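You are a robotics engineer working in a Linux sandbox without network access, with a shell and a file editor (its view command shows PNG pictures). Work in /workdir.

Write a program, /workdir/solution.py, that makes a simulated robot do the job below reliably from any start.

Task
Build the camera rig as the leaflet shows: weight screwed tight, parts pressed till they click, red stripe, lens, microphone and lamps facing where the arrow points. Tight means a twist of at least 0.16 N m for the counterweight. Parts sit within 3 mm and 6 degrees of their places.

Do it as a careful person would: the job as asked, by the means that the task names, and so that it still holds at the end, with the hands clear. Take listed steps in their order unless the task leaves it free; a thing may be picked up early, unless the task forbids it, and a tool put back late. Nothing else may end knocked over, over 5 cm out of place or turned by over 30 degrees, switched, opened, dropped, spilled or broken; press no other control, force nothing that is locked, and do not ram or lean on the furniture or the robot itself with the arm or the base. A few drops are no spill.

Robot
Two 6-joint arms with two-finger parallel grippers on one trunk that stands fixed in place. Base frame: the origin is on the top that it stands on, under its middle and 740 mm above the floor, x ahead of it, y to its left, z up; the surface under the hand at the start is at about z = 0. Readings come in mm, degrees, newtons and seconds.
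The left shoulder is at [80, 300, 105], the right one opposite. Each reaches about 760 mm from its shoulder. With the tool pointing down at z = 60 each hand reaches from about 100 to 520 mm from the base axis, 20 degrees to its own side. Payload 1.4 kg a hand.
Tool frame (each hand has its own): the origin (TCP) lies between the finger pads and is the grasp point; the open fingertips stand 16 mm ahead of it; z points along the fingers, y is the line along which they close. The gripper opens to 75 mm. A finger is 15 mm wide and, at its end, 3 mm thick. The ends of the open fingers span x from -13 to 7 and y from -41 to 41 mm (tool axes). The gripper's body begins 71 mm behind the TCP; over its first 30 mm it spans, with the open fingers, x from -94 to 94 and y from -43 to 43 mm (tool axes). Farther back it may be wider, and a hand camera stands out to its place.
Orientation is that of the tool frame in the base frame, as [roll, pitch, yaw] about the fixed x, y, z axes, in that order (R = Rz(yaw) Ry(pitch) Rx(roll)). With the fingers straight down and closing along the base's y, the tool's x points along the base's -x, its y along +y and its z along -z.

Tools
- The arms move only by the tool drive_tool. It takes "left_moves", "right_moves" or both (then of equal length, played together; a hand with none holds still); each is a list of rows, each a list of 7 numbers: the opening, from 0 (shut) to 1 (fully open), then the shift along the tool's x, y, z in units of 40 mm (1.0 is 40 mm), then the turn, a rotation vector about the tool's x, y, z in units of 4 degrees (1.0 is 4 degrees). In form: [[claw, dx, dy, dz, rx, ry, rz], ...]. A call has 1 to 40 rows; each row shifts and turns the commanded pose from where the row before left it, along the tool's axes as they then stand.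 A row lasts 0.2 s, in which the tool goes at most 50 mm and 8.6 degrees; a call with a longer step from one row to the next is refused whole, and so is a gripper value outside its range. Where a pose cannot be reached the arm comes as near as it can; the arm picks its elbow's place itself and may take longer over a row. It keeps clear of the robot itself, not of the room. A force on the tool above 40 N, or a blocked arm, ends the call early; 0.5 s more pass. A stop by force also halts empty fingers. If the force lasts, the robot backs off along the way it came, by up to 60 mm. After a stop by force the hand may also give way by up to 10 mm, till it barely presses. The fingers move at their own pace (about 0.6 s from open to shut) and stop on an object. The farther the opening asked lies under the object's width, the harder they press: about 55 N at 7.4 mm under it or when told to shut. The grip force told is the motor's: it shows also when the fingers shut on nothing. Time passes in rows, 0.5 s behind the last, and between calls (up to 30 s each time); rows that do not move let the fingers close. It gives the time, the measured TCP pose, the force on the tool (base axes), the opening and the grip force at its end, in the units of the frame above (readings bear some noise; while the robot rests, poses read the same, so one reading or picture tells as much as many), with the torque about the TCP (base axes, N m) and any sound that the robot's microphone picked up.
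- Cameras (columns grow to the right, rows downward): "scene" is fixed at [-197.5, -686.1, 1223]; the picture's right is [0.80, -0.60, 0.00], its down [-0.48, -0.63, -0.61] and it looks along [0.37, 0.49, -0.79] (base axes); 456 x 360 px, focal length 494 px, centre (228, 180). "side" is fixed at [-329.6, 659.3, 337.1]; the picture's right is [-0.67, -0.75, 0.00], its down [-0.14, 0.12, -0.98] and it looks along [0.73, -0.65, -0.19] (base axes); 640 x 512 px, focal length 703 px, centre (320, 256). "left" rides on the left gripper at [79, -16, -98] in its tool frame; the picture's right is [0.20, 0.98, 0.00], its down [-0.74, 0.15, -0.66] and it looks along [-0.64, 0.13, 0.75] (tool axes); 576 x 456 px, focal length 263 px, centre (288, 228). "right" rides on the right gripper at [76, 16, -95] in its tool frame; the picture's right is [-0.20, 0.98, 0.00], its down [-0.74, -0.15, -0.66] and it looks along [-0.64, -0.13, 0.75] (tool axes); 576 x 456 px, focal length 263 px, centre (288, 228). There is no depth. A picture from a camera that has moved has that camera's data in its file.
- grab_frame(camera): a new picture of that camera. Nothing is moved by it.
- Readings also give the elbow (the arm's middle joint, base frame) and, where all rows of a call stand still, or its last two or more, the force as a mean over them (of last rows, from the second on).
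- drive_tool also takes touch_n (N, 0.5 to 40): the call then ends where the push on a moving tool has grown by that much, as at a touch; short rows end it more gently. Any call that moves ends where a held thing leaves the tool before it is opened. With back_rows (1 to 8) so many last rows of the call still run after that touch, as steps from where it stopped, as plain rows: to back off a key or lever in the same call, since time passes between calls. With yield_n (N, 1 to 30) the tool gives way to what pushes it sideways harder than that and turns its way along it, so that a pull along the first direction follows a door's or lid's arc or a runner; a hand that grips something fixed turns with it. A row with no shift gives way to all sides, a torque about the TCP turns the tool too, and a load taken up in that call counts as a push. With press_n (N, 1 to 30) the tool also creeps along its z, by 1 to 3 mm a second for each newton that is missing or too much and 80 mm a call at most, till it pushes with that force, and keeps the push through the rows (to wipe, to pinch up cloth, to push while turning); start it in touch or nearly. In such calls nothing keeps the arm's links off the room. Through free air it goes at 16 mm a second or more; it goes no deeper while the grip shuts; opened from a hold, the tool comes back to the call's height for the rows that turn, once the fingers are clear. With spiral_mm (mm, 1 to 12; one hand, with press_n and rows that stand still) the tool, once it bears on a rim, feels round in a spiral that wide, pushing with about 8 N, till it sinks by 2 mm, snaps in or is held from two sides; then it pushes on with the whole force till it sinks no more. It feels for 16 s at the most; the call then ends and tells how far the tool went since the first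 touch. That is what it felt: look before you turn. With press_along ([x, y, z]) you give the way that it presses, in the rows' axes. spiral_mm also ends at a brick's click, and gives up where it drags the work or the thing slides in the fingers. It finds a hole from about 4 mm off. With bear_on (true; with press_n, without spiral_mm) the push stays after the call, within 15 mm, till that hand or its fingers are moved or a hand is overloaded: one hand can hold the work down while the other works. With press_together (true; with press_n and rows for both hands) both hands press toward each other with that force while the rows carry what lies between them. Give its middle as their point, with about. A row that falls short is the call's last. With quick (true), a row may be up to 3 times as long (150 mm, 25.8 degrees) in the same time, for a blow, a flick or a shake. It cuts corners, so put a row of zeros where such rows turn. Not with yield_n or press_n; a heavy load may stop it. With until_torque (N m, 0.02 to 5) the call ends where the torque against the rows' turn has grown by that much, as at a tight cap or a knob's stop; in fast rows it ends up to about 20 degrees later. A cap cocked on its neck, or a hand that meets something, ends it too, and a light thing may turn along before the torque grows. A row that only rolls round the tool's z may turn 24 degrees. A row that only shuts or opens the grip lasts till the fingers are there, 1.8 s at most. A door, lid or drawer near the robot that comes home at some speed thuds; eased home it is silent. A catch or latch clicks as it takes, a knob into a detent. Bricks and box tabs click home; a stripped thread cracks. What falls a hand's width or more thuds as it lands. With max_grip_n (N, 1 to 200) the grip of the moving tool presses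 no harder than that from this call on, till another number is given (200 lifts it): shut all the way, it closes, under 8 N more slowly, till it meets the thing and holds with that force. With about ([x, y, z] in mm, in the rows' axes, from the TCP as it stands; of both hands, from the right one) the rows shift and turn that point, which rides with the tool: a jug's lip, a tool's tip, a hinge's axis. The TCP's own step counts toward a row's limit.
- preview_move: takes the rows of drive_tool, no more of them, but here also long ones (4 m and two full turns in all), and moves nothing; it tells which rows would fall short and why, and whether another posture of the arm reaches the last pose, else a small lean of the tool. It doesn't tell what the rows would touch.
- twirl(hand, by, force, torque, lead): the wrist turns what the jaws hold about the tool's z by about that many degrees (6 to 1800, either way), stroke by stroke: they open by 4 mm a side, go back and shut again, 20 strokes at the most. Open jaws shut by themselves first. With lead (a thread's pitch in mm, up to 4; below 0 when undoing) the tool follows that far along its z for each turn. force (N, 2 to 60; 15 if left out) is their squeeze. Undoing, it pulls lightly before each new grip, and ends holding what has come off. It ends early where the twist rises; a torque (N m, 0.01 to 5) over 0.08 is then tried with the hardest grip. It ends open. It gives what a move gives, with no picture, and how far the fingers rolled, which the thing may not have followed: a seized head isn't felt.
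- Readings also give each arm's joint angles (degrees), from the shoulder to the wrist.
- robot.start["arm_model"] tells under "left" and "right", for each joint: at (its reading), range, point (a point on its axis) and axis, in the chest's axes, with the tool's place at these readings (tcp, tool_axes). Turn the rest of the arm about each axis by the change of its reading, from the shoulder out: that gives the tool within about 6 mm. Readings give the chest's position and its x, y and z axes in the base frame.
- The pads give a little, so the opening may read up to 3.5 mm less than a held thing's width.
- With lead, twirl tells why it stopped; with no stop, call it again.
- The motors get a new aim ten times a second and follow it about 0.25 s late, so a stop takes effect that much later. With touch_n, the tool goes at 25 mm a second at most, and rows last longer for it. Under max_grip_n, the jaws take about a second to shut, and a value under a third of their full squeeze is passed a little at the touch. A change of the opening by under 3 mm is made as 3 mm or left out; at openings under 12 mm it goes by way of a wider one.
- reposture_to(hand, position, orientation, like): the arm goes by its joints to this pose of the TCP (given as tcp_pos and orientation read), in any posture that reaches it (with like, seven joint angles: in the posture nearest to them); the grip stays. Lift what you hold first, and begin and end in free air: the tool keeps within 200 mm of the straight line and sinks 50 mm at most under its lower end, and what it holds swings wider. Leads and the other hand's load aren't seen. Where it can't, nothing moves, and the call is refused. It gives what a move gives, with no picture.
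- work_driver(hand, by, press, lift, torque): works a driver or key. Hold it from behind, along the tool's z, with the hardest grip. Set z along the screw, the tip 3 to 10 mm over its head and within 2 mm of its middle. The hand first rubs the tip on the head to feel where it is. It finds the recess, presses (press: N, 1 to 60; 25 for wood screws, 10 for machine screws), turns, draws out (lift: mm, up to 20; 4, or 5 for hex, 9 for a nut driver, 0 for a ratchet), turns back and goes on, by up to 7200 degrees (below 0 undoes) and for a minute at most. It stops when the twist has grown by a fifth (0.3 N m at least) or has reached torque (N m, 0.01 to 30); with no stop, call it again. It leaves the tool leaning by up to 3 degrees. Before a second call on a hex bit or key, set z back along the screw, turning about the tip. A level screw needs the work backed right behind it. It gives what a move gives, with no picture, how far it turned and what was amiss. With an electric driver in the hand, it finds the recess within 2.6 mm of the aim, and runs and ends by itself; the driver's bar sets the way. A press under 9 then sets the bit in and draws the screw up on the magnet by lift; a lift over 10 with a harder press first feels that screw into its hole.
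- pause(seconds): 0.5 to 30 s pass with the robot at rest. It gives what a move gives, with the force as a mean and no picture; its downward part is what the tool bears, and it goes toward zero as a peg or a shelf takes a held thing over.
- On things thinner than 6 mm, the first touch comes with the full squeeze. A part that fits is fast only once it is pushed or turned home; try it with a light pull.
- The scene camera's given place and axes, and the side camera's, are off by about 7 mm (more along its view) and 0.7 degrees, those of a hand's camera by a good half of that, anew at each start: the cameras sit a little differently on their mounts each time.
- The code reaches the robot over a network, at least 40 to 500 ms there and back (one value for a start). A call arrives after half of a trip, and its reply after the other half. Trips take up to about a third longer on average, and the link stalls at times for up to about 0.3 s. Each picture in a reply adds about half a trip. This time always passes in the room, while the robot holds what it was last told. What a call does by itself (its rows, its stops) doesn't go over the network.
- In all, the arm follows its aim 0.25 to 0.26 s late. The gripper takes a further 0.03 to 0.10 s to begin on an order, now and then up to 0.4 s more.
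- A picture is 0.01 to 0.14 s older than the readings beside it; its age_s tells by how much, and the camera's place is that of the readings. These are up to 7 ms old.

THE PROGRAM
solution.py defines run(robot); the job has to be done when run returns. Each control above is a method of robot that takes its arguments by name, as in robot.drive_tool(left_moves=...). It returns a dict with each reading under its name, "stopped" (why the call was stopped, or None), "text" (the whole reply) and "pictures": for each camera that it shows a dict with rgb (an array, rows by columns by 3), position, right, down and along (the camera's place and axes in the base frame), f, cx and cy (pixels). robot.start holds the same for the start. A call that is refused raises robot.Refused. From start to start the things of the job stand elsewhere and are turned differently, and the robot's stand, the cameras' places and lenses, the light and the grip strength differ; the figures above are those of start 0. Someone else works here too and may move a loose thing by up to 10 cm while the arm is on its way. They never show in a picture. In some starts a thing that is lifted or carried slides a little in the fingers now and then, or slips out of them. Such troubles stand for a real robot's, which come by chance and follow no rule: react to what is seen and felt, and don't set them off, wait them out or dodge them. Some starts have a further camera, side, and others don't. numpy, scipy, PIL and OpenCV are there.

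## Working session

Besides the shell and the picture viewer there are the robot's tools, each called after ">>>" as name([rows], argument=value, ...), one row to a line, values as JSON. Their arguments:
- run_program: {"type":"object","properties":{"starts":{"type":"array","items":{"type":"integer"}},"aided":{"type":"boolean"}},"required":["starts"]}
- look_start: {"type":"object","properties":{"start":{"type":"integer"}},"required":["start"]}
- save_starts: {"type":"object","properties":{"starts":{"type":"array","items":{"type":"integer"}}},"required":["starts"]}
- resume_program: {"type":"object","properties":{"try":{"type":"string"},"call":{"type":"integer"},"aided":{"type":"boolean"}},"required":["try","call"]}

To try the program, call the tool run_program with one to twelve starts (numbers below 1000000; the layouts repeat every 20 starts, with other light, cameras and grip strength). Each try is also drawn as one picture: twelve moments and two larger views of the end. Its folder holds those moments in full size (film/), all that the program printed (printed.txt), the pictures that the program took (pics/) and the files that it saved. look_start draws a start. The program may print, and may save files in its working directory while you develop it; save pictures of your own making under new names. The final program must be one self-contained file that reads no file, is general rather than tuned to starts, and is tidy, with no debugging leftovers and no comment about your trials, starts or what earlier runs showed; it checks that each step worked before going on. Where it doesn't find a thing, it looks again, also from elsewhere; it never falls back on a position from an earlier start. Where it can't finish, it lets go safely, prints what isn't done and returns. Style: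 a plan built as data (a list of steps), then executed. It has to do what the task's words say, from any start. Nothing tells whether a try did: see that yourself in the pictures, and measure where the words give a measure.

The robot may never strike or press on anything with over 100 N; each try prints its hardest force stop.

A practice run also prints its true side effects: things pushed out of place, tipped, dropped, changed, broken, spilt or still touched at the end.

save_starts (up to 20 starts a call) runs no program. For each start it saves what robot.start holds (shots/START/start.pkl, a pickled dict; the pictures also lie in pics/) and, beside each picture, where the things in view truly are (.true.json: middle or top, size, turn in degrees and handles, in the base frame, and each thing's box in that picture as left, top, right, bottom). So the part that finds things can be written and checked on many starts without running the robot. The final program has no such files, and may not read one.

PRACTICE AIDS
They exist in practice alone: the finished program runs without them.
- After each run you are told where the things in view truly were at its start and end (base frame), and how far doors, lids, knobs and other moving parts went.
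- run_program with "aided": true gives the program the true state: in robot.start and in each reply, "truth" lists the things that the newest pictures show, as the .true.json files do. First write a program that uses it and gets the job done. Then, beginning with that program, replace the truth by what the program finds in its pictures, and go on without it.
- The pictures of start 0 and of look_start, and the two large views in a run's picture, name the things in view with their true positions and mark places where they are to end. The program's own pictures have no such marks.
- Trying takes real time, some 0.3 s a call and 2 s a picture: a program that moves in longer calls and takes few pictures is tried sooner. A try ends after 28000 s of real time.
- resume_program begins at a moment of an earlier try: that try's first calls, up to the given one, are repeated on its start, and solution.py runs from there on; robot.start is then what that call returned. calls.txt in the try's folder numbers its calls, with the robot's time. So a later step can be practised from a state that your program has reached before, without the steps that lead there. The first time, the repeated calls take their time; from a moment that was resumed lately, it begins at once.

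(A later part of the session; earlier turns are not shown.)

```bash
cd /workdir; sed -n 726,753p runs/024_start208/trace.txt | cut -c1-260; echo; sed -n 799,817p runs/024_start208/trace.txt | cut -c1-260
```

```text
  #531 look l foot:36/0.99 boar:71/0.80 lamp:112/1.00 | dlamp [-0.0, -0.3, -0.1, -0.2, 0.0, 0.0]
     CHECK lamp moved [-0.0, -0.3, -0.1, -0.2, 0.1, 0.0] est [158.0, 1.4, 39.8, 90.2, 0.0, -169.2] true [158.0, 2.0, 40.0] y -169.0 t 90
  #532 drive l 6  [163.8, -12.5, 29.1] F [-0.6, 0.5, 0.7] o 27.6   {lamp 155 4 20 y-170 t90} {foot 318 130 28 y-90 t0}
  #533 drive l 5  [163.9, -13.4, 23.4] F [1.6, -2.1, 7.1] o 27.6   {lamp 155 4 14 y-170 t90} {foot 318 130 28 y-90 t0}
  #534 drive l 1  [164.0, -12.3, 22.0] F [-0.05, -0.82, 3.37] o 35.5   {lamp 155 4 14 y-170 t92} {foot 318 130 28 y-90 t0}
  #535 drive l 4  [163.3, -13.3, 41.1] F [1.2, -1.6, -1.9] o 35.5   {lamp 155 4 14 y-170 t92} {foot 318 130 28 y-90 t0}
  #536 drive l 4  [164.0, -13.1, 78.5] F [0.2, -0.1, -0.8] o 35.5   {lamp 155 4 14 y-170 t92} {foot 318 130 28 y-90 t0}
  #537 look l foot:50/0.96 boar:141/0.55 lamp:145/1.00
  #537 look l foot:50/0.96 boar:141/0.55 lamp:145/1.00
     CHECK lamp moved [0.6, 0.0, 1.2, 0.0, 0.0, 0.0] est [155.4, 3.5, 13.8, 90.0, -0.0, -169.7] true [155.0, 4.0, 14.0] y -170.0 t 92
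 LEG take lamp left grip 3 tilt 45 cost 21.5  #537
  #538 drive l 9  [149.2, 79.1, 55.3] F [0.9, -1.7, 1.5] o 74.6   {lamp 155 4 14 y-170 t92} {foot 318 130 28 y-90 t0}
  #539 look l foot:62/1.00 boar:128/0.73 stan:19/0.38 filt:33/0.96 filt:15/0.64 rail:53/0.90 came:11/1.00 lamp:69/0.72
  #539 look l foot:64/1.00 boar:129/0.74 stan:19/0.38 filt:33/0.96 filt:15/0.64 rail:51/0.93 came:11/1.00 lamp:69/0.72
     CHECK lamp moved [0.2, 0.0, -0.5, 0.0, 0.1, 0.0] est [155.2, 3.0, 13.8, 90.0, -0.0, -169.7] true [155.0, 4.0, 14.0] y -170.0 t 92
  #540 drive l 1  [148.8, 79.0, 55.2] F [1.3, 1.9, -0.3] o 74.6   {lamp 155 4 14 y-170 t92} {foot 318 130 28 y-90 t0}
  #541 drive l 8  [149.7, 71.0, 46.2] F [-0.4, 0.8, 1.5] o 74.6 left hand out of reach, approached as far as the arm can: row 4 (row 4: the arm would meet the robot's body; short by 5.0 mm and 0.0 degrees)  {lamp 155 4 14 y-170 t92} {foot 318 130 28 y-90 t0}
  #542 drive l 6  [149.7, 71.1, 46.2] F [0.1, 0.6, 0.5] o 74.6 left hand out of reach, approached as far as the arm can: row 1 (row 1: the arm would meet the robot's body; short by 4.0 mm and 0.0 degrees)  {lamp 155 4 14 y-170 t92} {foot 318 130 28 y-90 t0}
  #543 drive l 6  [149.7, 71.1, 46.1] F [0.6, -0.2, 1.3] o 74.6 left hand out of reach, approached as far as the arm can: row 1 (row 1: the arm would meet the robot's body; short by 4.0 mm and 0.0 degrees)  {lamp 155 4 14 y-170 t92} {foot 318 130 28 y-90 t0}
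  #544 drive l 11  [149.6, 71.1, 46.1] F [0.5, 1.1, 1.5] o 74.6 left hand out of reach, approached as far as the arm can: row 1 (row 1: the arm would meet the robot's body; short by 4.0 mm and 0.0 degrees)  {lamp 155 4 14 y-170 t92} {foot 318 130 28 y-90 t0}
  #545 drive l 11  [149.6, 71.1, 46.1] F [1.1, 1.0, 1.2] o 74.6 left hand out of reach, approached as far as the arm can: row 1 (row 1: the arm would meet the robot's body; short by 4.0 mm and 0.0 degrees)  {lamp 155 4 14 y-170 t92} {foot 318 130 28 y-90 t0}
  #546 drive l 11  [149.6, 71.2, 46.0] F [0.3, 1.5, 1.2] o 74.6 left hand out of reach, approached as far as the arm can: row 1 (row 1: the arm would meet the robot's body; short by 4.0 mm and 0.0 degrees)  {lamp 155 4 14 y-170 t92} {foot 318 130 28 y-90 t0}
  #547 drive l 1 {'max_grip_n': 200} [150.3, 70.7, 46.2] F [0.17, -0.2, 0.61] o 0.0 M [0.06, 0.01, 0.02]   {lamp 155 4 14 y-170 t92} {foot 318 130 28 y-90 t0}
  #548 drive l 1  [149.9, 70.6, 46.2] F [-0.31, 0.06, -0.17] o 74.9   {lamp 155 4 14 y-170 t92} {foot 318 130 28 y-90 t0}
  #549 drive l 3  [147.9, 84.4, 60.4] F [-0.1, -3.2, 0.7] o 74.9   {lamp 155 4 14 y-170 t92} {foot 318 130 28 y-90 t0}
  #550 drive l 3  [145.1, 97.5, 72.7] F [-1.0, -0.1, -1.8] o 74.9 left hand out of reach, approached as far as the arm can: row 2 (row 2: the arm would meet the robot's body; short by 6.0 mm and 0.0 degrees)  {lamp 155 4 14 y-170 t92} {foot 318 130 28 y-90 t0}
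SETBACK #550 Setback('the fingers shut to 0.0 mm on the lamp')
RECOVER #550 ['lamp']

 LEG take lamp left grip 3 tilt 45 cost 24.1  #591
  #592 drive l 40  [145.4, 41.4, 124.6] F [-0.7, -1.5, 2.6] o 74.9   {lamp 155 4 14 y-170 t92} {foot 318 130 28 y-90 t0}
  #593 drive l 4  [147.1, 79.3, 53.5] F [0.8, -1.5, 1.3] o 74.9   {lamp 155 4 14 y-170 t92} {foot 318 130 28 y-90 t0}
  #594 look l foot:56/1.00 boar:128/0.72 stan:19/0.41 filt:33/0.96 filt:10/0.79 rail:54/1.00 came:11/1.00 lamp:69/0.78
  #594 look l foot:57/1.00 boar:128/0.77 stan:19/0.41 filt:33/0.96 filt:10/0.79 rail:54/0.99 came:11/1.00 lamp:70/0.78
     CHECK lamp moved [0.0, 0.0, 0.5, 0.4, 0.2, 0.1] est [154.9, 3.1, 13.8, 92.0, 0.0, -169.7] true [155.0, 4.0, 14.0] y -170.0 t 92
  #595 drive l 1  [148.2, 79.8, 53.5] F [-0.6, -2.9, 0.7] o 74.9   {lamp 155 4 14 y-170 t92} {foot 318 130 28 y-90 t0}
  #596 drive l 8  [148.2, 79.8, 53.5] F [-0.8, -1.5, 0.8] o 74.9 left hand out of reach, approached as far as the arm can: row 1 (row 1: the arm would meet the robot's body; short by 4.0 mm and 0.0 degrees)  {lamp 155 4 14 y-170 t92} {foot 318 130 28 y-90 t0}
  #597 drive l 9  [148.2, 79.8, 53.5] F [-0.8, -0.9, -0.5] o 74.9 left hand out of reach, approached as far as the arm can: row 1 (row 1: the arm would meet the robot's body; short by 4.0 mm and 0.0 degrees)  {lamp 155 4 14 y-170 t92} {foot 318 130 28 y-90 t0}
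  #598 drive l 9  [148.2, 79.8, 53.5] F [-1.2, -1.8, 1.2] o 74.9 left hand out of reach, approached as far as the arm can: row 1 (row 1: the arm would meet the robot's body; short by 4.0 mm and 0.0 degrees)  {lamp 155 4 14 y-170 t92} {foot 318 130 28 y-90 t0}
  #599 drive l 14  [148.2, 79.8, 53.5] F [-0.1, -1.0, 0.5] o 74.9 left hand out of reach, approached as far as the arm can: row 1 (row 1: the arm would meet the robot's body; short by 4.0 mm and 0.0 degrees)  {lamp 155 4 14 y-170 t92} {foot 318 130 28 y-90 t0}
  #600 drive l 14  [148.2, 79.8, 53.5] F [-0.6, -0.7, -0.2] o 74.9 left hand out of reach, approached as far as the arm can: row 1 (row 1: the arm would meet the robot's body; short by 4.0 mm and 0.0 degrees)  {lamp 155 4 14 y-170 t92} {foot 318 130 28 y-90 t0
  #601 drive l 14  [148.2, 79.9, 53.4] F [-0.3, -0.8, 0.9] o 74.9 left hand out of reach, approached as far as the arm can: row 1 (row 1: the arm would meet the robot's body; short by 4.0 mm and 0.0 degrees)  {lamp 155 4 14 y-170 t92} {foot 318 130 28 y-90 t0}
  #602 drive l 1 {'max_grip_n': 200} [148.2, 79.8, 53.5] F [-0.45, -0.31, -0.23] o 0.0 M [0.01, 0.02, 0.0]   {lamp 155 4 14 y-170 t92} {foot 318 130 28 y-90 t0}
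  #603 drive l 1  [148.1, 79.8, 53.5] F [-0.3, 0.0, -0.26] o 74.9   {lamp 155 4 14 y-170 t92} {foot 318 130 28 y-90 t0}
  #604 drive l 3  [145.4, 93.5, 65.5] F [-0.6, -2.0, 0.2] o 74.9   {lamp 155 4 14 y-170 t92} {foot 318 130 28 y-90 t0}
  #605 drive l 4  [145.2, 97.1, 69.3] F [0.4, -0.7, -0.1] o 74.9 left hand out of reach, approached as far as the arm can: row 1 (row 1: the arm would meet the robot's body; short by 5.0 mm and 0.0 degrees)  {lamp 155 4 14 y-170 t92} {foot 318 130 28 y-90 t0}
SETBACK #605 Setback('the fingers shut to 0.0 mm on the lamp')
RECOVER #605 ['lamp']
```

```bash
cd /workdir; cat src/l_job.py
```

```text
# ---------------------------------------------------------------- handling parts

SLOT_DEPTH, CHANNEL_DEPTH = 12.0, 44.0
# How far a part goes over its peg before it has to be pressed.
EASY_WAY = 5.5
# The most force (N) that a part is pressed home with.
PRESS = 34.0


class Handling:
    """Takes, carries, hands over and puts down bodies."""

    def __init__(self, robot):
        self.world, self.parts = World(robot), make_parts()
        self.hands = Hands(robot, self.world)
        self.eyes = Eyes(self.world, self.hands, self.parts)
        self.foot, self.board, self.stand = [self.new_body(kind) for kind in ('foot', 'board', 'stand')]

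    def new_body(self, kind):
        return self.world.new_body(kind, self.parts[kind])

    def sunk(self, body):
        """How deep a loose filter stands in its stand or, higher up, in a lamp."""
        if body.name != 'filter' or body.held or body.place()[2, 2] < 0.9:
            return 0.0
        return SLOT_DEPTH if body.place()[2, 3] < 100 else CHANNEL_DEPTH

    def mover(self, body):
        return Mover(self.world, body, self.sunk(body))

    def way_out(self, body, leg, tool):
        """How wide the fingers can open at a pose of the tool, and two poses on their way out from there."""
        room, narrow = Room(self.world, leg.arm, [body], alone=True), leg.arm.hand_balls(leg.grip.opening(0))
        stages, clear = room.ways_out(tool[None], narrow, leg.rises and (tool @ inv(leg.hold))[2, 2] > 0.96)
        beside = room.arm_clearance(leg.arm.solve(tool[None]), narrow)
        return leg.grip.opening(min(clear[0] + 2, beside[0])), stages[:, 0]

    def back_off(self, body, leg):
        """Opens the fingers and takes the hand away from the body."""
        opening, stages = self.way_out(body, leg, leg.arm.place())
        self.hands.grip(leg.arm, opening)
        self.hands.line(leg.arm, stages[0], 7)
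        self.hands.line(leg.arm, stages[1])

    def reach(self, body, leg):
        """Brings the open hand round the body, looking on the way. False if the body has moved too far for that."""
        arm, hands, planned = leg.arm, self.hands, body.place()
        arm.claw, stages = self.way_out(body, leg, planned @ leg.take)
        near, far = inv(planned) @ stages
        hands.travel(arm, arm.solve(planned @ far))
        self.eyes.check([arm], [body])
        if body.part.stray(planned, body.place()) > 8:
            return False
        spare = (arm.claw - leg.grip.width) / 2
        hands.settle(arm, body.place() @ far, max(spare / 4, 0.8), 3)
        hands.line(arm, body.place() @ near, 2 + spare)
        hands.settle(arm, body.place() @ near, max(spare / 4, 1), 2)
        tool = body.place() @ leg.take
        if not hands.settle(arm, tool, 1.2, 3) and gap(arm.place(), tool)[0] > 6:
            self.give_up(body, leg, f'the hand met something by the {body.name}')
        if leg.grip.dip:
            hands.line(arm, shifted(tool, -leg.grip.dip * EZ), 2)
        return True

    def give_up(self, body, leg, why):
        self.world.doubt(body)
        self.back_off(body, leg)
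        raise Setback(why)

    def pinch(self, body, leg):
        """Shuts the fingers on the body, which then lies square between them."""
        arm, arm.grip = leg.arm, leg.grip
        self.hands.grip(arm, 0, max_grip_n=200)
        if not max(leg.grip.width - 5, 1) < arm.opening < leg.grip.width + 3:
            self.give_up(body, leg, f'the fingers shut to {arm.opening:.1f} mm on the {body.name}')
        T, point, axis = inv(arm.place()) @ body.place(), leg.hold[:3, 3], leg.hold[:3, 1]
        T = turned(T, turn_between(T[:3, :3] @ axis, EY), apply(T, point))
        self.world.put(body, shifted(T, -apply(T, point)[1] * EY), IN_HAND, arm)

    def lift(self, body, depth):
        """Draws a held body straight up out of that depth, and clear."""
        arm, start = body.parent, body.parent.place()
        if depth:
            self.hands.shift(arm, (depth + 2) * EZ)
        self.hands.line(arm, arm.eased(shifted(start, (depth + LIFT) * EZ)), 8)
        self.eyes.check([arm], [body])

    def take(self, body, leg):
        depth = self.sunk(body)
        self.hands.make_way(leg.arm)
        if self.reach(body, leg):
            self.pinch(body, leg)
            self.lift(body, depth)

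    def hand_over(self, body, leg):
        giver = leg.arm
        self.hands.make_way(giver)
        self.hands.travel(giver, giver.solve(leg.place @ leg.hold))
        self.eyes.check(self.eyes.join(giver, apply(body.place(), body.part.skin.points[::3]), [giver.place()]), [body])
        if leg.suits(body) and self.reach(body, leg.next):
            self.pinch(body, leg.next)
            self.hands.grip(giver, leg.grip.opening(6))
            self.hands.line(giver, giver.place() @ pose(-BACK_OFF * EZ))
            self.hands.park(giver)
            self.eyes.check([leg.next.arm], [body])

    def hover(self, body, base, T, height):
        """The tool's pose that has the held body at a height over the pose T on a base."""
        return shifted(base.place() @ T, height * EZ) @ inv(body.T)

    def height(self, body, base, T):
        return (inv(base.place() @ T) @ body.place())[2, 3]

    def line_up(self, body, leg, base, T, depth):
        """Carries the held body to just over a place on a base and lines it up by the sight of both hands.

        Returns the arms that watch, or nothing if the body has slid too far in the fingers on the way."""
        arm, hands, root = leg.arm, self.hands, self.stand if base is self.stand else self.foot
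        hands.make_way(arm)
        hands.travel(arm, arm.solve(arm.eased(self.hover(body, base, T, depth + LIFT))))
        points = body.part.skin.points[::3]
        points = apply(base.place() @ T, points[points[:, 2] < 45] * (0.5, 1, 1) + (0, 0, min(depth, 25)))
        tool = self.hover(body, base, T, 0)
        arms = self.eyes.join(arm, points, [tool, self.way_out(body, leg, tool)[1][1]])
        self.eyes.check(arms, [root, body])
        for _ in range(3):
            if not leg.suits(body) or gap(tool, self.hover(body, base, T, 0))[0] > 12:
                break
            if not hands.settle(arm, self.hover(body, base, T, depth + 4), 1.5, 3, body.T[:3, 3]):
                self.withdraw(body, base, T, depth, 'met something over its seat')
            self.eyes.check(arms, [body])
            if gap(arm.place(), self.hover(body, base, T, depth + 4))[0] < 3:
                return arms
        return None

    def over_rim(self, body, base, T, depth):
        return self.world.clicked() or self.height(body, base, T) < depth - 0.65 * EASY_WAY

    def enter(self, body, base, T, depth, arms):
        """Gets a lined up body over the rim of its peg or slot: straight down, or else by feeling round."""
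        arm, hands, world = body.parent, self.hands, self.world
        hands.settle(arm, self.hover(body, base, T, depth + 2), 0.7, 6, body.T[:3, 3])
        hands.shift(arm, (depth - 7 - self.height(body, base, T)) * EZ, 1.5)
        if not self.over_rim(body, base, T, depth):
            hands.shift(arm, 2 * EZ)
            hands.feel_round(arm)
            world.loosen(body, IN_HAND)
            self.eyes.check(arms, [body])
        level = pose(body.place()[:3, 3], (base.place() @ T)[:3, :3])
        if gap(body.place(), level)[1] > 2 and self.over_rim(body, base, T, depth) and not world.clicked():
            hands.line(arm, level @ inv(body.T))

    def slide_in(self, body, base, T, depth, arms):
        """Lets a lined up filter down into a slot, to its bottom."""
        self.enter(body, base, T, depth, arms)
        if self.over_rim(body, base, T, depth):
            self.hands.push(body.parent, body.place()[:3, 3], 10, self.height(body, base, T) + 5)
        if self.height(body, base, T) > 4:
            self.withdraw(body, base, T, depth, 'did not go into its slot')

    def press_on_top(self, body):
        """Presses on a body's crown with shut fingers, until it clicks."""
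        hands = self.hands
        arm, tool, tip = fingertip_pose(self.world, body)
        hands.make_way(arm)
        arm.claw, tool = 0, inv(body.place()) @ tool
        hands.travel(arm, arm.solve(shifted(body.place() @ tool, LIFT * EZ)))
        self.eyes.check([arm], [self.foot])
        hands.settle(arm, shifted(body.place() @ tool, 5 * EZ), 1, 4, tip)
        hands.push(arm, apply(arm.place(), tip), PRESS, 22, self.world.clicked)
        hands.line(arm, shifted(body.place() @ tool, LIFT * EZ))

    def withdraw(self, body, base, T, depth, why):
        self.lift(body, max(depth - self.height(body, base, T), 0))
        raise Miss(f'the {body.name} {why}')

    def let_go(self, body, leg, base, T):
        self.world.put(body, T, play(body) if base else FLAT, base)
        self.back_off(body, leg)

    def put_down(self, body, leg):
        arm, hands = leg.arm, self.hands
        if leg.depth:
            T = inv(self.stand.place()) @ leg.place
            arms = self.line_up(body, leg, self.stand, T, leg.depth)
            if not arms:
                return
            self.slide_in(body, self.stand, T, leg.depth, arms)
            self.let_go(body, leg, self.stand, T)
        else:
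            hands.make_way(arm)
            hands.travel(arm, arm.solve(arm.eased(shifted(leg.place, LIFT * EZ) @ inv(body.T))))
            self.eyes.check([arm], [body])
            if not leg.suits(body):
                return
            if hands.settle(arm, shifted(leg.place, 5 * EZ) @ inv(body.T), 2, 2, body.T[:3, 3]):
                hands.shift(arm, (leg.place[2, 3] - 2.5 - body.place()[2, 3]) * EZ, 2)
            self.let_go(body, leg, None, body.part.settled(leg.place))
        self.eyes.check([arm], [body])


# ---------------------------------------------------------------- the job


class Step:
    """One line of the plan. A part goes onto an earlier one, at a seat in that one's frame, this deep."""

    def __init__(self, action, name, kind=None, onto=None, seat=(0, 0, 0), depth=0.0):
        self.action, self.name, self.kind, self.onto = action, name, kind, onto
        self.seat, self.depth = pose(seat), depth


PLAN = [
    Step('find', 'parts'),
    Step('mount', 'counterweight', 'weight', 'foot', (0, 62, 23), 8.0),
    Step('tighten', 'counterweight', 'weight', 'foot', (0, 62, 17)),
    Step('press', 'column', 'column', 'foot', (0, -15, 17), 18.3),
    Step('press', 'cross rail', 'rail', 'column', (0, 0, 99.7), 10.0),
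    Step('press', 'camera', 'camera', 'cross rail', (0, 0, 16.1), 8.4),
    Step('press', 'microphone', 'microphone', 'camera', (0, -0.4, 65.4), 8.1),
    Step('press', 'first lamp', 'lamp', 'cross rail', (115, 0, 16.1), 11.7),
    Step('press', 'second lamp', 'lamp', 'cross rail', (-115, 0, 16.1), 11.7),
    Step('slide', 'first filter', 'filter', 'first lamp', (0, -6.7, 43.8), CHANNEL_DEPTH),
    Step('slide', 'second filter', 'filter', 'second lamp', (0, -6.7, 43.8), CHANNEL_DEPTH),
    Step('inspect', 'rig'),
]
TRIES = 8
CAUTIONS = (6, 1, -4)
THREAD_PITCH = 1.5
# Degrees: a step in turning the counterweight, and how far it runs before the end of its thread is near.
TURN_STEP, FREE_TURN = 5, 1320
# The twist (N m) that is read, with the wrist's friction in it, when the counterweight is well tight.
TIGHT = 0.36


class Job(Handling):
    """Carries out the plan. Each action is a method that takes its step, and raises a setback if it did not work."""

    def __init__(self, robot):
        super().__init__(robot)
        self.fitted, self.done, self.screwed = {'foot': self.foot}, [], 0

    def todo(self):
        return [step for step in PLAN if step not in self.done]

    def loose(self):
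        return [body for body in self.world.bodies if len(body.part.grasps) and body not in self.fitted.values()]

    def site(self):
        """The box on the table that the rail will stand over."""
        return self.foot.place() @ pose((0, -15, 0)), (-140, -15, 0), (140, 15, 100)

    def seat(self, step):
        return self.fitted[step.onto].place() @ step.seat

    def find(self, step):
        world, eyes = self.world, self.eyes
        for arm in world.arms if not eyes.rounds else ():
            self.hands.follow(arm, [arm.joints(), HOME, mirrored(arm, PARKED)])
        views = eyes.look_round()
        eyes.calibrate(views, self.foot, self.board)
        if not self.foot.found:
            raise Miss('the foot and its board were not found')
        for slot in SLOTS:
            world.put(self.new_body('filter'), pose(slot), spread((1.5, 1.5, 0.3), 1), self.stand)
        for kind in ('leaflet', 'laundry tub', 'towel tub', 'napkin tub'):
            eyes.find(self.new_body(kind), views)
        eyes.find(self.stand, views)
        for kind in ('column', 'rail', 'camera', 'lamp', 'lamp', 'microphone', 'weight'):
            eyes.find(self.new_body(kind), views)
        for body in self.loose():
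            if not body.found and body.name != 'filter':
                eyes.find(body, views)
            if not body.found:
                world.doubt(body)

    def tidying(self, step):
        """A body that is in the hand or on the site for no reason, with a leg that puts it aside; or None."""
        others = [body for body in self.loose() if body.found and body.name not in (step.kind, 'filter')]
        if step.kind == 'rail' and not any(map(self.world.held_by, self.world.arms)):
            T, low, high = self.site()
            points = [apply(inv(T) @ body.place(), body.part.balls[:, :3]) for body in others]
            others = [body for body, p in zip(others, points) if np.maximum(low - p, p - high)[:, :2].max(1).min() < 12]
        else:
            others = [body for body in others if body.held]
        for body in others:
            mover = self.mover(body)
            leg = mover.leg(mover.aside(self.site()))
            if np.isfinite(leg.cost):
                return body, leg
        return None

    def free_slots(self, body):
        """The empty slots of the stand, if the body is a filter."""
        places = [self.stand.place() @ pose(slot) for slot in SLOTS if self.stand.found]
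        others = [other.place()[:3, 3] for other in self.loose() if other is not body and other.found]
        places = [T for T in places if all(norm(T[:3, 3] - p) > 10 for p in others)]
        return Target(places, SLOT_DEPTH) if body.name == 'filter' else None

    def next_leg(self, step, depth):
        """The body to use for a step, and its next leg. It only goes close by the tubs if it has to."""
        bodies, seat = [body for body in self.loose() if body.name == step.kind], Target([self.seat(step)], depth)
        usable = [body for body in bodies if body.held] or [body for body in bodies if body.found]
        for self.world.caution in CAUTIONS if usable else ():
            legs = [self.mover(body).towards(seat, self.site(), self.free_slots(body)) for body in usable]
            if np.isfinite(cheapest(*legs).cost):
                return min(zip(usable, legs), key=lambda option: option[1].cost)
        for body in bodies:
            self.world.doubt(body)
        raise Setback(f'no way was found to bring the {step.name}' if usable else f'the {step.name} was not found')

    def fetch(self, step, rim=0.0):
        """Brings a step's part to just over its seat and the rim there. Returns it, its last leg and who watches."""
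        for _ in range(16):
            body, leg = self.tidying(step) or self.next_leg(step, step.depth + rim + 2)
            self.world.rename(body, leg.like)
            if body.parent is not leg.arm:
                self.take(body, leg)
                if body.held and gap(inv(body.T), leg.hold)[0] > 14:
                    self.put_away(body)
            if not leg.suits(body):
                continue
            if leg.next:
                self.hand_over(body, leg)
            elif not leg.last:
                self.put_down(body, leg)
            else:
                arms = self.line_up(body, leg, self.fitted[step.onto], step.seat, step.depth + rim)
                if arms:
                    self.world.heard = ''
                    return body, leg, arms
        raise Setback(f'the {step.name} could not be brought to its seat')

    def leave(self, step, body, leg, arms, height=0.0):
        """Lets go of a part at its seat or, if it has not clicked, at this height; and sees that it stays there."""
        world, base = self.world, self.fitted[step.onto]
        T, self.fitted[step.name] = shifted(step.seat, 0 if world.clicked() else height * EZ), body
        world.loosen(self.foot, FLAT / 2)
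        self.let_go(body, leg, base, T)
        views = self.eyes.check(arms, [self.foot])
        if world.clicked():
            return
        if height and (not self.eyes.follow(body, views, LEANING) or body.part.stray(body.T, T) > 9):
            self.lose(body, f'the {step.name} did not stay on its peg')
        if not height:
            self.verify(step.name, views)

    def verify(self, name, views):
        if not self.eyes.sits(self.fitted[name], views):
            self.world.doubt(self.fitted[name])
            raise Setback(f'the {name} was not seen at its seat')

    def lose(self, body, why):
        """Takes a part to be loose again, and not known to be where it was."""
        self.world.put(body, body.place(), LEANING)
        self.world.doubt(body)
        raise Setback(why)

    def mount(self, step):
        """Sets the counterweight onto its stud, down to where the thread begins."""
        if step.name not in self.fitted:
            body, leg, arms = self.fetch(step)
            self.enter(body, self.foot, step.seat, step.depth, arms)
            if not self.over_rim(body, self.foot, step.seat, step.depth):
                self.withdraw(body, self.foot, step.seat, step.depth, 'did not go over its stud')
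            self.screwed = 0
            self.leave(step, body, leg, arms)

    def longest_stroke(self, body):
        """The leg whose hand can turn the counterweight farthest, and its poses on the way in the weight's frame."""
        grasp, best = np.argmin(body.part.grasps[:, 2, 2] + 0.01 * body.part.costs), (None, [])
        turns = np.array([pose(R=rot(EZ, -yaw)) @ body.part.grasps[grasp] for yaw in range(0, 720, TURN_STEP)])
        for arm in self.world.arms:
            tools = arm.eased(body.place() @ turns)
            q = arm.solve(tools)
            room = Room(self.world, arm, [body], alone=True).arm_clearance(q, arm.hand_balls(60))
            runs, count = ndimage.label((arm.margin(q) > 3) & (tools[:, 2, 2] < -0.998) & (room > 2))
            best = max([best] + [(arm, turns[runs == k + 1]) for k in range(count)], key=lambda run: len(run[1]))
        arm, turns = best
        if len(turns) < 6:
            raise Setback('there is no room to turn the counterweight')
        return Leg(0, arm, body.part, grasp, np.eye(4), turns[0]), turns[:41]

    def stroke(self, arm, tools):
        """Turns the gripped counterweight through poses of the tool: briskly while it runs free, then step by step.

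        Returns the last pose reached, and whether the twist has risen there and holds against a little more."""
        def reached():
            return int(np.argmin([gap(arm.place(), T)[1] for T in tools]))

        def holds(goal):
            return self.hands.drive(arm, [goal])[f'{arm.name}_moment'][2] > TIGHT

        brisk = tools[1:1 + max(FREE_TURN - self.screwed, 0) // TURN_STEP]
        ran_free = len(brisk) and not self.hands.drive(arm, brisk, until_torque=TIGHT)['stopped']
        if ran_free and len(brisk) == len(tools) - 1:
            return reached(), False
        for goal in tools[reached() + 1:]:
            if holds(goal) and holds(turned(arm.place(), rot(EZ, -1), arm.place()[:3, 3])):
                return reached(), True
        return reached(), False

    def tighten(self, step):
        """Screws the counterweight down, stroke by stroke. If it resists early, it has to do so in three grips."""
        body, hands = self.fitted[step.name], self.hands
        leg, turns = self.longest_stroke(body)
        arm, resisted, limit = leg.arm, 0, self.screwed + 2 * FREE_TURN
        hands.make_way(arm)
        if not self.reach(body, leg):
            raise Setback('the counterweight has moved')
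        while resisted < 3 and self.screwed < limit:
            hands.grip(arm, 0)
            if abs(arm.opening - leg.grip.width) > 3:
                break
            reached, tight = self.stroke(arm, arm.eased(shifted(body.place(), -0.5 * EZ) @ turns))
            self.screwed += TURN_STEP * max(reached, 1)
            resisted = (resisted + (3 if self.screwed > FREE_TURN else 1)) * tight
            body.T[2, 3] = max(body.T[2, 3] - THREAD_PITCH * TURN_STEP * reached / 360, step.seat[2, 3])
            hands.grip(arm, 60)
            if resisted < 3:
                hands.drive(arm, arm.eased(body.place() @ turns[reached::-1]))
                hands.settle(arm, arm.eased(body.place() @ turns[0]), 1.5, 2)
        self.back_off(body, leg)
        self.world.loosen(self.foot, FLAT)
        self.eyes.check([arm], [self.foot])
        if resisted < 3:
            self.world.doubt(body)
            raise Setback('the counterweight did not get tight')
        self.world.put(body, step.seat, SEATED, self.foot)
        body.tight = True

    def press(self, step):
        """Sets a part onto its peg and presses it home: in the hand if that has it over the peg, or else on its top."""
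        world, base = self.world, self.fitted[step.onto]
        if step.name not in self.fitted:
            body, leg, arms = self.fetch(step)
            self.enter(body, base, step.seat, step.depth, arms)
            if self.over_rim(body, base, step.seat, step.depth) and norm(leg.grip.point[:2]) < 20:
                way = self.height(body, base, step.seat) + 10
                self.hands.push(leg.arm, self.seat(step)[:3, 3], PRESS, way, world.clicked)
            if not world.clicked():
                self.eyes.check(arms, [body])
                askew = body.part.stray(body.place(), self.seat(step)) > 22
                if askew or not self.over_rim(body, base, step.seat, step.depth):
                    self.withdraw(body, base, step.seat, step.depth, 'did not go over its peg')
            self.leave(step, body, leg, arms, step.depth - EASY_WAY)
        body = self.fitted[step.name]
        if not world.clicked():
            self.press_on_top(body)
        if not world.clicked():
            self.lose(body, f'the {step.name} did not click')
        world.put(body, step.seat, play(body), base)

    def slide(self, step):
        if step.name not in self.fitted:
            body, leg, arms = self.fetch(step, 8)
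            self.slide_in(body, self.fitted[step.onto], step.seat, step.depth, arms)
            self.leave(step, body, leg, arms)

    def inspect(self, step):
        """Looks the rig over from both sides, and takes the hands clear."""
        world, views = self.world, []
        points = np.array([body.middle() for body in self.fitted.values()])
        for arm in world.arms:
            self.hands.make_way(arm)
            if self.eyes.go_to(arm, self.eyes.viewpoints(arm, points, EX, Room(world, arm))[:9:3]):
                views.append(self.eyes.view(arm))
            self.hands.park(arm)
        for name, body in self.fitted.items():
            if not body.tight:
                self.verify(name, views)

    def recover(self):
        """Finds everything afresh, and takes up again the steps of parts that have come off."""
        def seat(body):
            return self.seat(steps[0]) if steps and steps[0].kind == body.name and self.foot.found else None

        steps = [step for step in self.todo() if step.onto in self.fitted]
        for arm in self.world.arms:
            self.hands.rise(arm)
        self.eyes.look_again(seat)
        for name, body in list(self.fitted.items()):
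            if body.parent is None and body is not self.foot:
                del self.fitted[name]
                self.done = [step for step in self.done if step.name != name]
        if not self.foot.found:
            raise Setback('the foot was not found')

    def put_away(self, body, anyhow=False):
        """Puts a held body down on a free place. A filter goes into its stand or, unless anyhow, stays in the hand."""
        mover, slots = self.mover(body), self.free_slots(body)
        leg = mover.leg(slots) if slots and not anyhow else mover.away(self.site(), slots)
        if np.isfinite(leg.cost):
            self.world.rename(body, leg.like)
            self.put_down(body, leg)

    def retire(self):
        """Puts down whatever is held and takes the hands clear."""
        for arm in self.world.arms:
            for _ in range(3):
                try:
                    if self.world.held_by(arm):
                        self.put_away(self.world.held_by(arm), True)
                    self.hands.rise(arm)
                    self.hands.park(arm)
                except Exception as setback:
                    print(f'While leaving off: {setback}.')

    def work(self):
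        """Goes through the plan. After every other miss the part in hand is put down, and all is found afresh."""
        setbacks, unsure, afresh = self.world.setbacks, False, False
        while self.todo() and setbacks.count(self.todo()[0]) < TRIES:
            try:
                for body in [body for body in self.loose() if body.held and afresh]:
                    self.put_away(body)
                if unsure or self.world.doubted:
                    self.recover()
                step, unsure, afresh = self.todo()[0], False, False
                getattr(self, step.action)(step)
                self.done.append(step)
                self.world.mishaps.clear()
            except Exception as setback:  # A refused call or a failed reckoning is met like any other setback.
                print(f'Setback: {setback}.')
                setbacks.append(self.todo()[0])
                self.world.mishaps += self.world.goals.items()
                afresh = isinstance(setback, Miss) and not afresh and setbacks.count(setbacks[-1]) % 2 == 0
                unsure = bool(self.done) and (afresh or not isinstance(setback, Miss))
            self.world.goals.clear()
        self.retire()
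        for step in self.todo():
            print(f'Not done: {step.action} the {step.name}.')


def run(robot):
    Job(robot).work()
```

```bash
cd /workdir; cat src/e_arm.py src/i_motion.py
```

```text
# ---------------------------------------------------------------- the arms

JOINT_PLACES = np.array([(0, 0, 0), (20, 0, 0), (0, 0, 264.1), (0, 0, 252.2), (0, 0, 74.0), (0, 0, 0)])
JOINT_AXES = (2, 1, 1, 1, 0, 2)
JOINT_RANGES = np.array([(-110, 110), (-60, 116), (18, 159), (-72, 100), (-80, 80), (-116, 116)], float)
JOINT_STIFFNESS = np.array([300, 380, 330, 29, 20, 12], float)
WRIST_TO_TCP = np.array([44.0, 0, 166.3])
LINK_MASSES = ((1, 1.4, (0, 0, 132)), (2, 1.0, (0, 0, 126)), (3, 0.45, (-40, 0, 74)),
               (4, 0.4, (0, 0, 35)), (5, 0.7, (9, 0, 86)))
FULL_OPENING = 75.0
# A finger's cross-sections: z, lowest x, highest x, thickness.
FINGER = np.array([(15.5, -4, 7.5, 3), (0, -16, 9, 6), (-20, -33, 10, 12), (-38, -47, 11, 17), (-62, -64, 11, 23)])


def link_frames(q):
    """The frames of the six links and of the tool at joint angles q, from the shoulder's base."""
    angles = np.radians(q)
    frames = np.empty(angles.shape[:-1] + (7, 4, 4))
    T = np.eye(4)
    for j, axis in enumerate(JOINT_AXES):
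        step = np.tile(pose(JOINT_PLACES[j]), angles.shape[:-1] + (1, 1))
        a, b = (axis + 1) % 3, (axis + 2) % 3
        step[..., a, a] = step[..., b, b] = np.cos(angles[..., j])
        step[..., b, a] = np.sin(angles[..., j])
        step[..., a, b] = -step[..., b, a]
        frames[..., j, :, :] = T = T @ step
    frames[..., 6, :, :] = T @ pose(WRIST_TO_TCP)
    return frames


def solve_joints(T):
    """Joint angles for tool poses T. Out of reach, the elbow comes out straight."""
    shoulder, upper, fore, link = np.linalg.norm(JOINT_PLACES[1:5], axis=1)
    wrist = T[..., :3, 3] - T[..., :3, :3] @ WRIST_TO_TCP
    heading = np.arctan2(wrist[..., 1], wrist[..., 0])
    outward = np.stack([np.cos(heading), np.sin(heading), 0 * heading], -1)
    x, z = T[..., :3, 0], T[..., :3, 2]
    pitch = np.arctan2((z * outward).sum(-1), z[..., 2]) % (2 * np.pi)
    side = np.arcsin(np.clip((z * cross(outward, EZ)).sum(-1), -1, 1))
    hinge = np.cos(pitch)[..., None] * outward - np.sin(pitch)[..., None] * EZ
    roll = np.arctan2((x * cross(z, hinge)).sum(-1), (x * hinge).sum(-1))
    r = (wrist * outward).sum(-1) - shoulder - link * np.sin(pitch)
    h = wrist[..., 2] - link * np.cos(pitch)
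    elbow = np.arccos(np.clip((r * r + h * h - upper ** 2 - fore ** 2) / (2 * upper * fore), -1, 1))
    lean = np.arctan2(r, h) - np.arctan2(fore * np.sin(elbow), upper + fore * np.cos(elbow))
    return np.degrees(np.stack([heading, lean, elbow, pitch - lean - elbow, side, roll], -1))


def outreach(q):
    """How far the wrist stands out from the shoulder's upright axis, close to which the heading is ill defined."""
    return JOINT_PLACES[1, 0] + np.sin(np.radians(np.cumsum(q[..., 1:4], -1))) @ JOINT_PLACES[2:5, 2]


def gravity_torques(frames):
    torques = np.zeros(frames.shape[:-3] + (6,))
    for link, mass, place in LINK_MASSES:
        middle = frames[..., link, :3, :] @ np.r_[place, 1]
        for j in range(link + 1):
            moment = cross(middle - frames[..., j, :3, 3], -9.81e-3 * mass * EZ)
            torques[..., j] += (moment * frames[..., j, :3, JOINT_AXES[j]]).sum(-1)
    return torques


def finger_outlines(opening):
    """Corners of convex pieces that cover the fingers and their slide, in the tool's frame."""
    pieces = [box((-92, 8), max(opening + 46, 70), (-72, -61), 'hand').corners,
              box((-92, 10), 90, (-110, -72), 'hand').corners]
    for side in (-1, 1):
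        rings = [[(x, side * (opening / 2 + y), z) for x in (x0, x1) for y in (0, thick)]
                 for z, x0, x1, thick in FINGER]
        pieces += [np.array(a + b) for a, b in zip(rings, rings[1:])]
    return pieces


def ball_row(start, end, radius, count):
    return np.c_[np.linspace(start, end, count), np.full(count, radius)]


def finger_balls(opening):
    """Balls (x, y, z, radius) that fill both fingers."""
    rows = []
    for z in (14, 9, 3, -4, -12, -21, -32, -44, -56):
        x0, x1, thick = [np.interp(-z, -FINGER[:, 0], column) for column in FINGER.T[1:]]
        radius = thick / 2
        for side in (-1, 1):
            y = side * (opening / 2 + radius)
            rows.append(ball_row((x0 + radius / 2, y, z), (x1 - radius / 2, y, z), radius,
                                 int((x1 - x0) / (radius + 6)) + 2))
    return np.concatenate(rows)


WRIST_BALLS = ball_row((-44, 0, -105), (-44, 0, -180), 35, 4)


def hand_balls(opening, cameras=np.array([(80, -16, -97), (80, 16, -97)])):
    """Balls that fill the gripper with its fingers and its camera, which is on one side or the other."""
    edge = max(32, opening / 2 + 10)
    return np.concatenate(
        [finger_balls(opening), WRIST_BALLS, [(-80, 0, -95, 22)], [(*(camera + (9, 0, -9)), 24) for camera in cameras]]
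        + [ball_row((-10, 0, -125), camera + (5, 0, -10), 11, 6) for camera in cameras]
        + [ball_row((-82, y, -70), (0, y, -70), 16, 5) for y in np.linspace(-edge, edge, 5)])


LINK_BALLS = ((1, ball_row((0, 0, 140), (0, 0, 264), 46, 4)), (2, ball_row((-45, 0, 10), (0, 0, 252), 40, 7)),
              (3, ball_row((-15, 0, 0), (-58, 0, 74), 42, 3)))


def tool_reading(reply, hand):
    R = Rotation.from_euler('xyz', reply[f'{hand}_orientation'], degrees=True).as_matrix()
    return pose(reply[f'{hand}_tcp_pos'], R)


class Arm:
    """One arm: its readings, and the estimate of how its true pose differs from them."""

    # The unknowns: joint offsets, sag and play under gravity, and small steps of
    # the base, of the camera's mount and of the tool (whatever else is left).
    OFFSET, SAG, PLAY, BASE, MOUNT, REST = (slice(6 * i, 6 * i + 6) for i in range(6))
    REST_SPREAD = spread(0.8, 0.2)
    SPREAD = np.r_[(1.5, 1.5, 1.5, 3.5, 3, 3), (0, 0.12, 0.12, 0.4, 0.4, 0.4), (0, 0.2, 0.2, 0.25, 0.25, 0.25),
                   spread(15, 0.5), spread(4, 0.5), REST_SPREAD]

    def __init__(self, name, start):
        self.name = name
        self.side = 1 if name == 'left' else -1
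        joints = np.array(start['arm_model'][name]['point']) + start['chest position']
        self.given_base = pose((*joints[0, :2], joints[1, 2]))
        self.errors = np.zeros(len(self.SPREAD))
        self.slots, self.grip, self.bearing = None, None, 0.0
        self.reading = tool_reading(start, name)
        self.claw = self.opening = min(start[f'{name}_opening'], FULL_OPENING)
        self.given_mount = inv(self.reading) @ View(start['pictures'][name]).T

    def correct(self, step):
        self.errors += step

    @property
    def base(self):
        return nudged(self.given_base, self.errors[self.BASE])

    @property
    def mount(self):
        return nudged(self.given_mount, self.errors[self.MOUNT])

    def deflection(self, q):
        torques = gravity_torques(link_frames(q))
        return (self.errors[self.OFFSET] + self.errors[self.SAG] * torques
                + self.errors[self.PLAY] * np.tanh(torques / 0.08))

    def joints(self, reading=None):
        """The true joint angles at a reading of the tool's pose."""
        q = solve_joints(inv(self.given_base) @ (self.reading if reading is None else reading))
        return q + self.deflection(q)

    def place(self, reading=None):
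        """The tool's true pose."""
        return nudged(self.tool_at(self.joints(reading)), self.errors[self.REST])

    def tool_at(self, q):
        return self.base @ link_frames(q)[..., 6, :, :]

    def solve(self, T):
        return solve_joints(inv(self.base) @ T)

    def eased(self, T):
        """The tool poses T, leant outwards about the TCP as far as the wrist needs to reach them."""
        T = T.copy()
        for _ in range(3):
            q = self.solve(T)
            excess = np.clip(q[..., 3] - min(self.errors[self.OFFSET][3], 0) - JOINT_RANGES[3, 1] + 4, 0, 15)
            heading = np.radians(q[..., 0])
            axis = np.stack([np.sin(heading), -np.cos(heading), 0 * heading], -1)
            lean = Rotation.from_rotvec((0.7 * np.radians(excess)[..., None] * axis).reshape(-1, 3))
            T[..., :3, :3] = lean.as_matrix().reshape(T[..., :3, :3].shape) @ T[..., :3, :3]
        return T

    def readings_at(self, true, margin=-np.inf):
        """What the tool's pose reads at true joint angles, which are kept within a margin of their limits."""
        q = true
        for _ in range(3):
            q = true - self.deflection(q)
        return self.given_base @ link_frames(np.clip(q, *(JOINT_RANGES + (margin, -margin)).T))[..., 6, :, :]

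    def readings_for(self, T):
        """What the tool's pose reads when it truly is at T."""
        return self.readings_at(self.solve(T @ inv(nudged(np.eye(4), self.errors[self.REST]))))

    def margin(self, q):
        """Degrees to the nearest joint limit, both as read and as it truly is."""
        offset = self.errors[self.OFFSET]
        low, high = JOINT_RANGES[:, 0] + np.maximum(offset, 0), JOINT_RANGES[:, 1] + np.minimum(offset, 0)
        return np.minimum(np.minimum(q - low, high - q).min(-1), (outreach(q) - 60) / 4)

    def jacobian(self, size):
        """The tool's step for a step of each unknown."""
        frames = link_frames(self.joints())
        back = inv(frames[6])
        turns = np.radians([adjoint(back @ frames[j])[:, 3 + axis] for j, axis in enumerate(JOINT_AXES)]).T
        torques = gravity_torques(frames)
        J = np.zeros((6, size))
        J[:, self.slots] = np.hstack([turns, turns * torques, turns * np.tanh(torques / 0.08),
                                      adjoint(back), np.zeros((6, 6)), np.eye(6)])
        return J

    def give(self, point):
        """Degrees that the joints give for each newton upward on a point: in their gears, unread, and in all."""
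        frames = self.base @ link_frames(self.joints())
        torques = np.array([cross(point - T[:3, 3], EZ) @ T[:3, axis] / 1000 for T, axis in zip(frames, JOINT_AXES)])
        unread = self.errors[self.SAG] * torques
        return unread, unread + np.degrees(torques / JOINT_STIFFNESS)

    def link_balls(self, q):
        """Balls that fill the links at joint angles q, in the base frame."""
        frames = self.base @ link_frames(q)
        return np.concatenate([carried(frames[..., link, :, :], balls) for link, balls in LINK_BALLS], -2)

    def hand_balls(self, opening):
        return hand_balls(opening, self.mount[None, :3, 3])

    def balls(self):
        """Balls that fill the whole arm as it stands."""
        return np.concatenate([self.link_balls(self.joints()), carried(self.place(), self.hand_balls(self.opening))])


# ---------------------------------------------------------------- moving the hands

MOST_DRIFT = spread(4, 1.5)


class Hands:
    """Moves the tools to true poses, always from where they were last read."""

    def __init__(self, robot, world):
        self.robot, self.world = robot, world

    def rows(self, arm, steps, **options):
        """Plays steps of the tool (mm and radians, in its own axes), in as many calls as it takes."""
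        rows = [[float(v) for v in (arm.claw / FULL_OPENING, *(step[:3] / 40), *(np.degrees(step[3:]) / 4))]
                for step in steps]
        for k in range(0, len(rows), 40):
            reply = self.robot.drive_tool(**{f'{arm.name}_moves': rows[k:k + 40]}, **options)
            self.world.read(reply)
            self.notice_mishaps(reply)
            if reply['stopped'] or 'out of reach' in reply['text']:
                break
        return reply

    def notice_mishaps(self, reply):
        for body in self.world.known():
            if body.held and body.parent.claw == 0 and body.parent.opening < min(0.4 * body.parent.grip.width, 3):
                self.world.doubt(body)
                body.T = body.parent = None
                raise Setback(f'the {body.name} slipped out of the fingers')
        if 'pop' in str(reply.get('heard', '')):
            raise Setback('a part was heard coming off')

    def steer(self, arm, readings, **options):
        aims = [arm.reading]
        for aim in readings:
            start, count = aims[-1], int(1 + max(np.divide(gap(aims[-1], aim), (45, 8.2))))
            aims += [between(start, aim, (k + 1) / count) for k in range(count)]
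        return self.rows(arm, list(map(difference, aims, aims[1:])), **options)

    def drive(self, arm, poses, **options):
        return self.steer(arm, arm.readings_for(np.array(poses)), **options)

    def line(self, arm, goal, mm=12.0):
        """Goes straight to a pose. If the other arm is in the way with nothing in its hand, that is parked."""
        start = arm.place()
        distance, angle = gap(start, goal)
        count = int(min(40, 1 + max(distance / mm, angle / 4)))
        reply = self.drive(arm, [between(start, goal, (k + 1) / count) for k in range(count)])
        other = self.world.other(arm)
        if 'other arm' in reply['text'] and not self.world.held_by(other) and not parked(other):
            self.park(other)
            self.line(arm, goal, mm)

    def shift(self, arm, by, mm=4.0):
        self.line(arm, shifted(arm.place(), by), mm)

    def settle(self, arm, goal, mm=0.8, tries=5, point=(0, 0, 0)):
        """Creeps up on a pose until a point on the tool reads right; in height it may be three times as far off.

        False if the hand comes to bear on something; it then eases off."""
        trailing = 0.0
        for attempt in range(tries):
            off = apply(goal, point) - apply(arm.place(), point)
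            if norm(off * (1, 1, 0.33)) < mm and gap(arm.place(), goal)[1] < 1 + mm / 2:
                break
            aim = between(arm.place(), goal, 0.6 if attempt and norm(off) < 3 else 1)
            self.line(arm, aim, 4)
            trailing += (arm.place() - aim)[2, 3]
            if trailing > 6 and arm.bearing > 12:
                self.shift(arm, trailing * EZ)
                return False
        return True

    def grip(self, arm, opening, **options):
        arm.claw = opening
        return self.rows(arm, [np.zeros(6)], **options)

    def push(self, arm, point, newtons, mm, enough=lambda: False):
        """Takes a point on the tool straight down, by mm at most, until it bears with a force or enough(); eases off.

        The force is told from how far the soft joints trail their aim. What they give aside is made up for."""
        start, sent, drift = arm.tool_at(arm.joints()), arm.reading, np.zeros(6)
        unread, give = arm.give(point)

        def sinking(T):
            return (point - apply(T @ inv(start), point))[2]

        softness, aimed, sunk, load = -sinking(arm.tool_at(arm.joints() + give)), 0.0, 0.0, 0.0
        while load < newtons and sunk < mm and not enough():
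            aimed, force = aimed + 3, max(min(2 * load - 4, load), 0)
            goal = nudged(shifted(start, (force * softness - aimed) * EZ), drift)
            aim = arm.readings_at(arm.solve(goal) - force * give)
            if self.rows(arm, [difference(sent, aim) / 2] * 2)['stopped']:
                return
            sent, tool = aim, arm.tool_at(arm.joints() + force * unread)
            sunk = sinking(tool)
            load = (aimed - sunk) / softness
            drift = np.clip(drift + 0.6 * difference(tool, shifted(start, -sunk * EZ)), -MOST_DRIFT, MOST_DRIFT)
        if load > 3:
            eased = arm.readings_at(arm.solve(shifted(start, -sunk * EZ)))
            aims = [between(sent, eased, k / 4) for k in range(5)]
            self.rows(arm, list(map(difference, aims, aims[1:])))

    def feel_round(self, arm):
        """Lets the held thing feel for its hole from the rim."""
        along = [float(v) for v in arm.place()[:3, :3].T @ -EZ]
        if not self.rows(arm, np.zeros((6, 6)), press_n=8, press_along=along, spiral_mm=7)['stopped']:
            self.shift(arm, 3 * EZ)

    def burden(self, arm, swing=0.0):
        """Balls that fill the hand and what it holds, which may swing this far, in the tool's frame."""
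        held, balls = self.world.held_by(arm), arm.hand_balls(max(arm.opening, arm.claw))
        return np.r_[balls, carried(held.T, held.part.balls) + (0, 0, 0, swing)] if held else balls

    def follow(self, arm, corners):
        """Goes through joint angles, slowing at each corner."""
        path = []
        for a, b in zip(corners, corners[1:]):
            steps = joint_steps(arm, a, b, 28, 7)
            path += [(2 * a + steps[0]) / 3, *steps[:-1], (2 * b + np.r_[[a], steps][-2]) / 3, b]
        if self.steer(arm, arm.readings_at(np.array(path), 2))['stopped']:
            self.grip(arm, arm.claw)
            raise Setback(f'the {arm.name} arm was stopped on its way')

    def travel(self, arm, goal):
        """Takes the arm to joint angles by a clear way."""
        self.world.goals[arm] = arm.tool_at(goal)
        for _ in range(3):
            self.follow(arm, Room(self.world, arm).route(goal, self.burden(arm)))
            distance, angle = gap(arm.place(), arm.tool_at(goal))
            if distance < 15 and angle < 4:
                return
        raise Miss(f'the {arm.name} arm did not get where it was sent')

    def rise(self, arm):
        """Takes a low hand straight up, if there is room for that."""
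        tool = arm.place()
        if tool[2, 3] < 150:
            q = arm.solve(arm.eased(np.array([shifted(tool, z * EZ) for z in np.linspace(0, 160 - tool[2, 3], 8)])))
            gaps = Room(self.world, arm).arm_gaps(q, self.burden(arm))
            if arm.margin(q[1:]).min() > 0 and (gaps > np.minimum(gaps[0] - 1, 5)).all():
                self.steer(arm, arm.readings_at(q[1:], 1))

    def park(self, arm):
        if not parked(arm):
            self.travel(arm, mirrored(arm, PARKED))

    def make_way(self, arm):
        self.park(self.world.other(arm))
```

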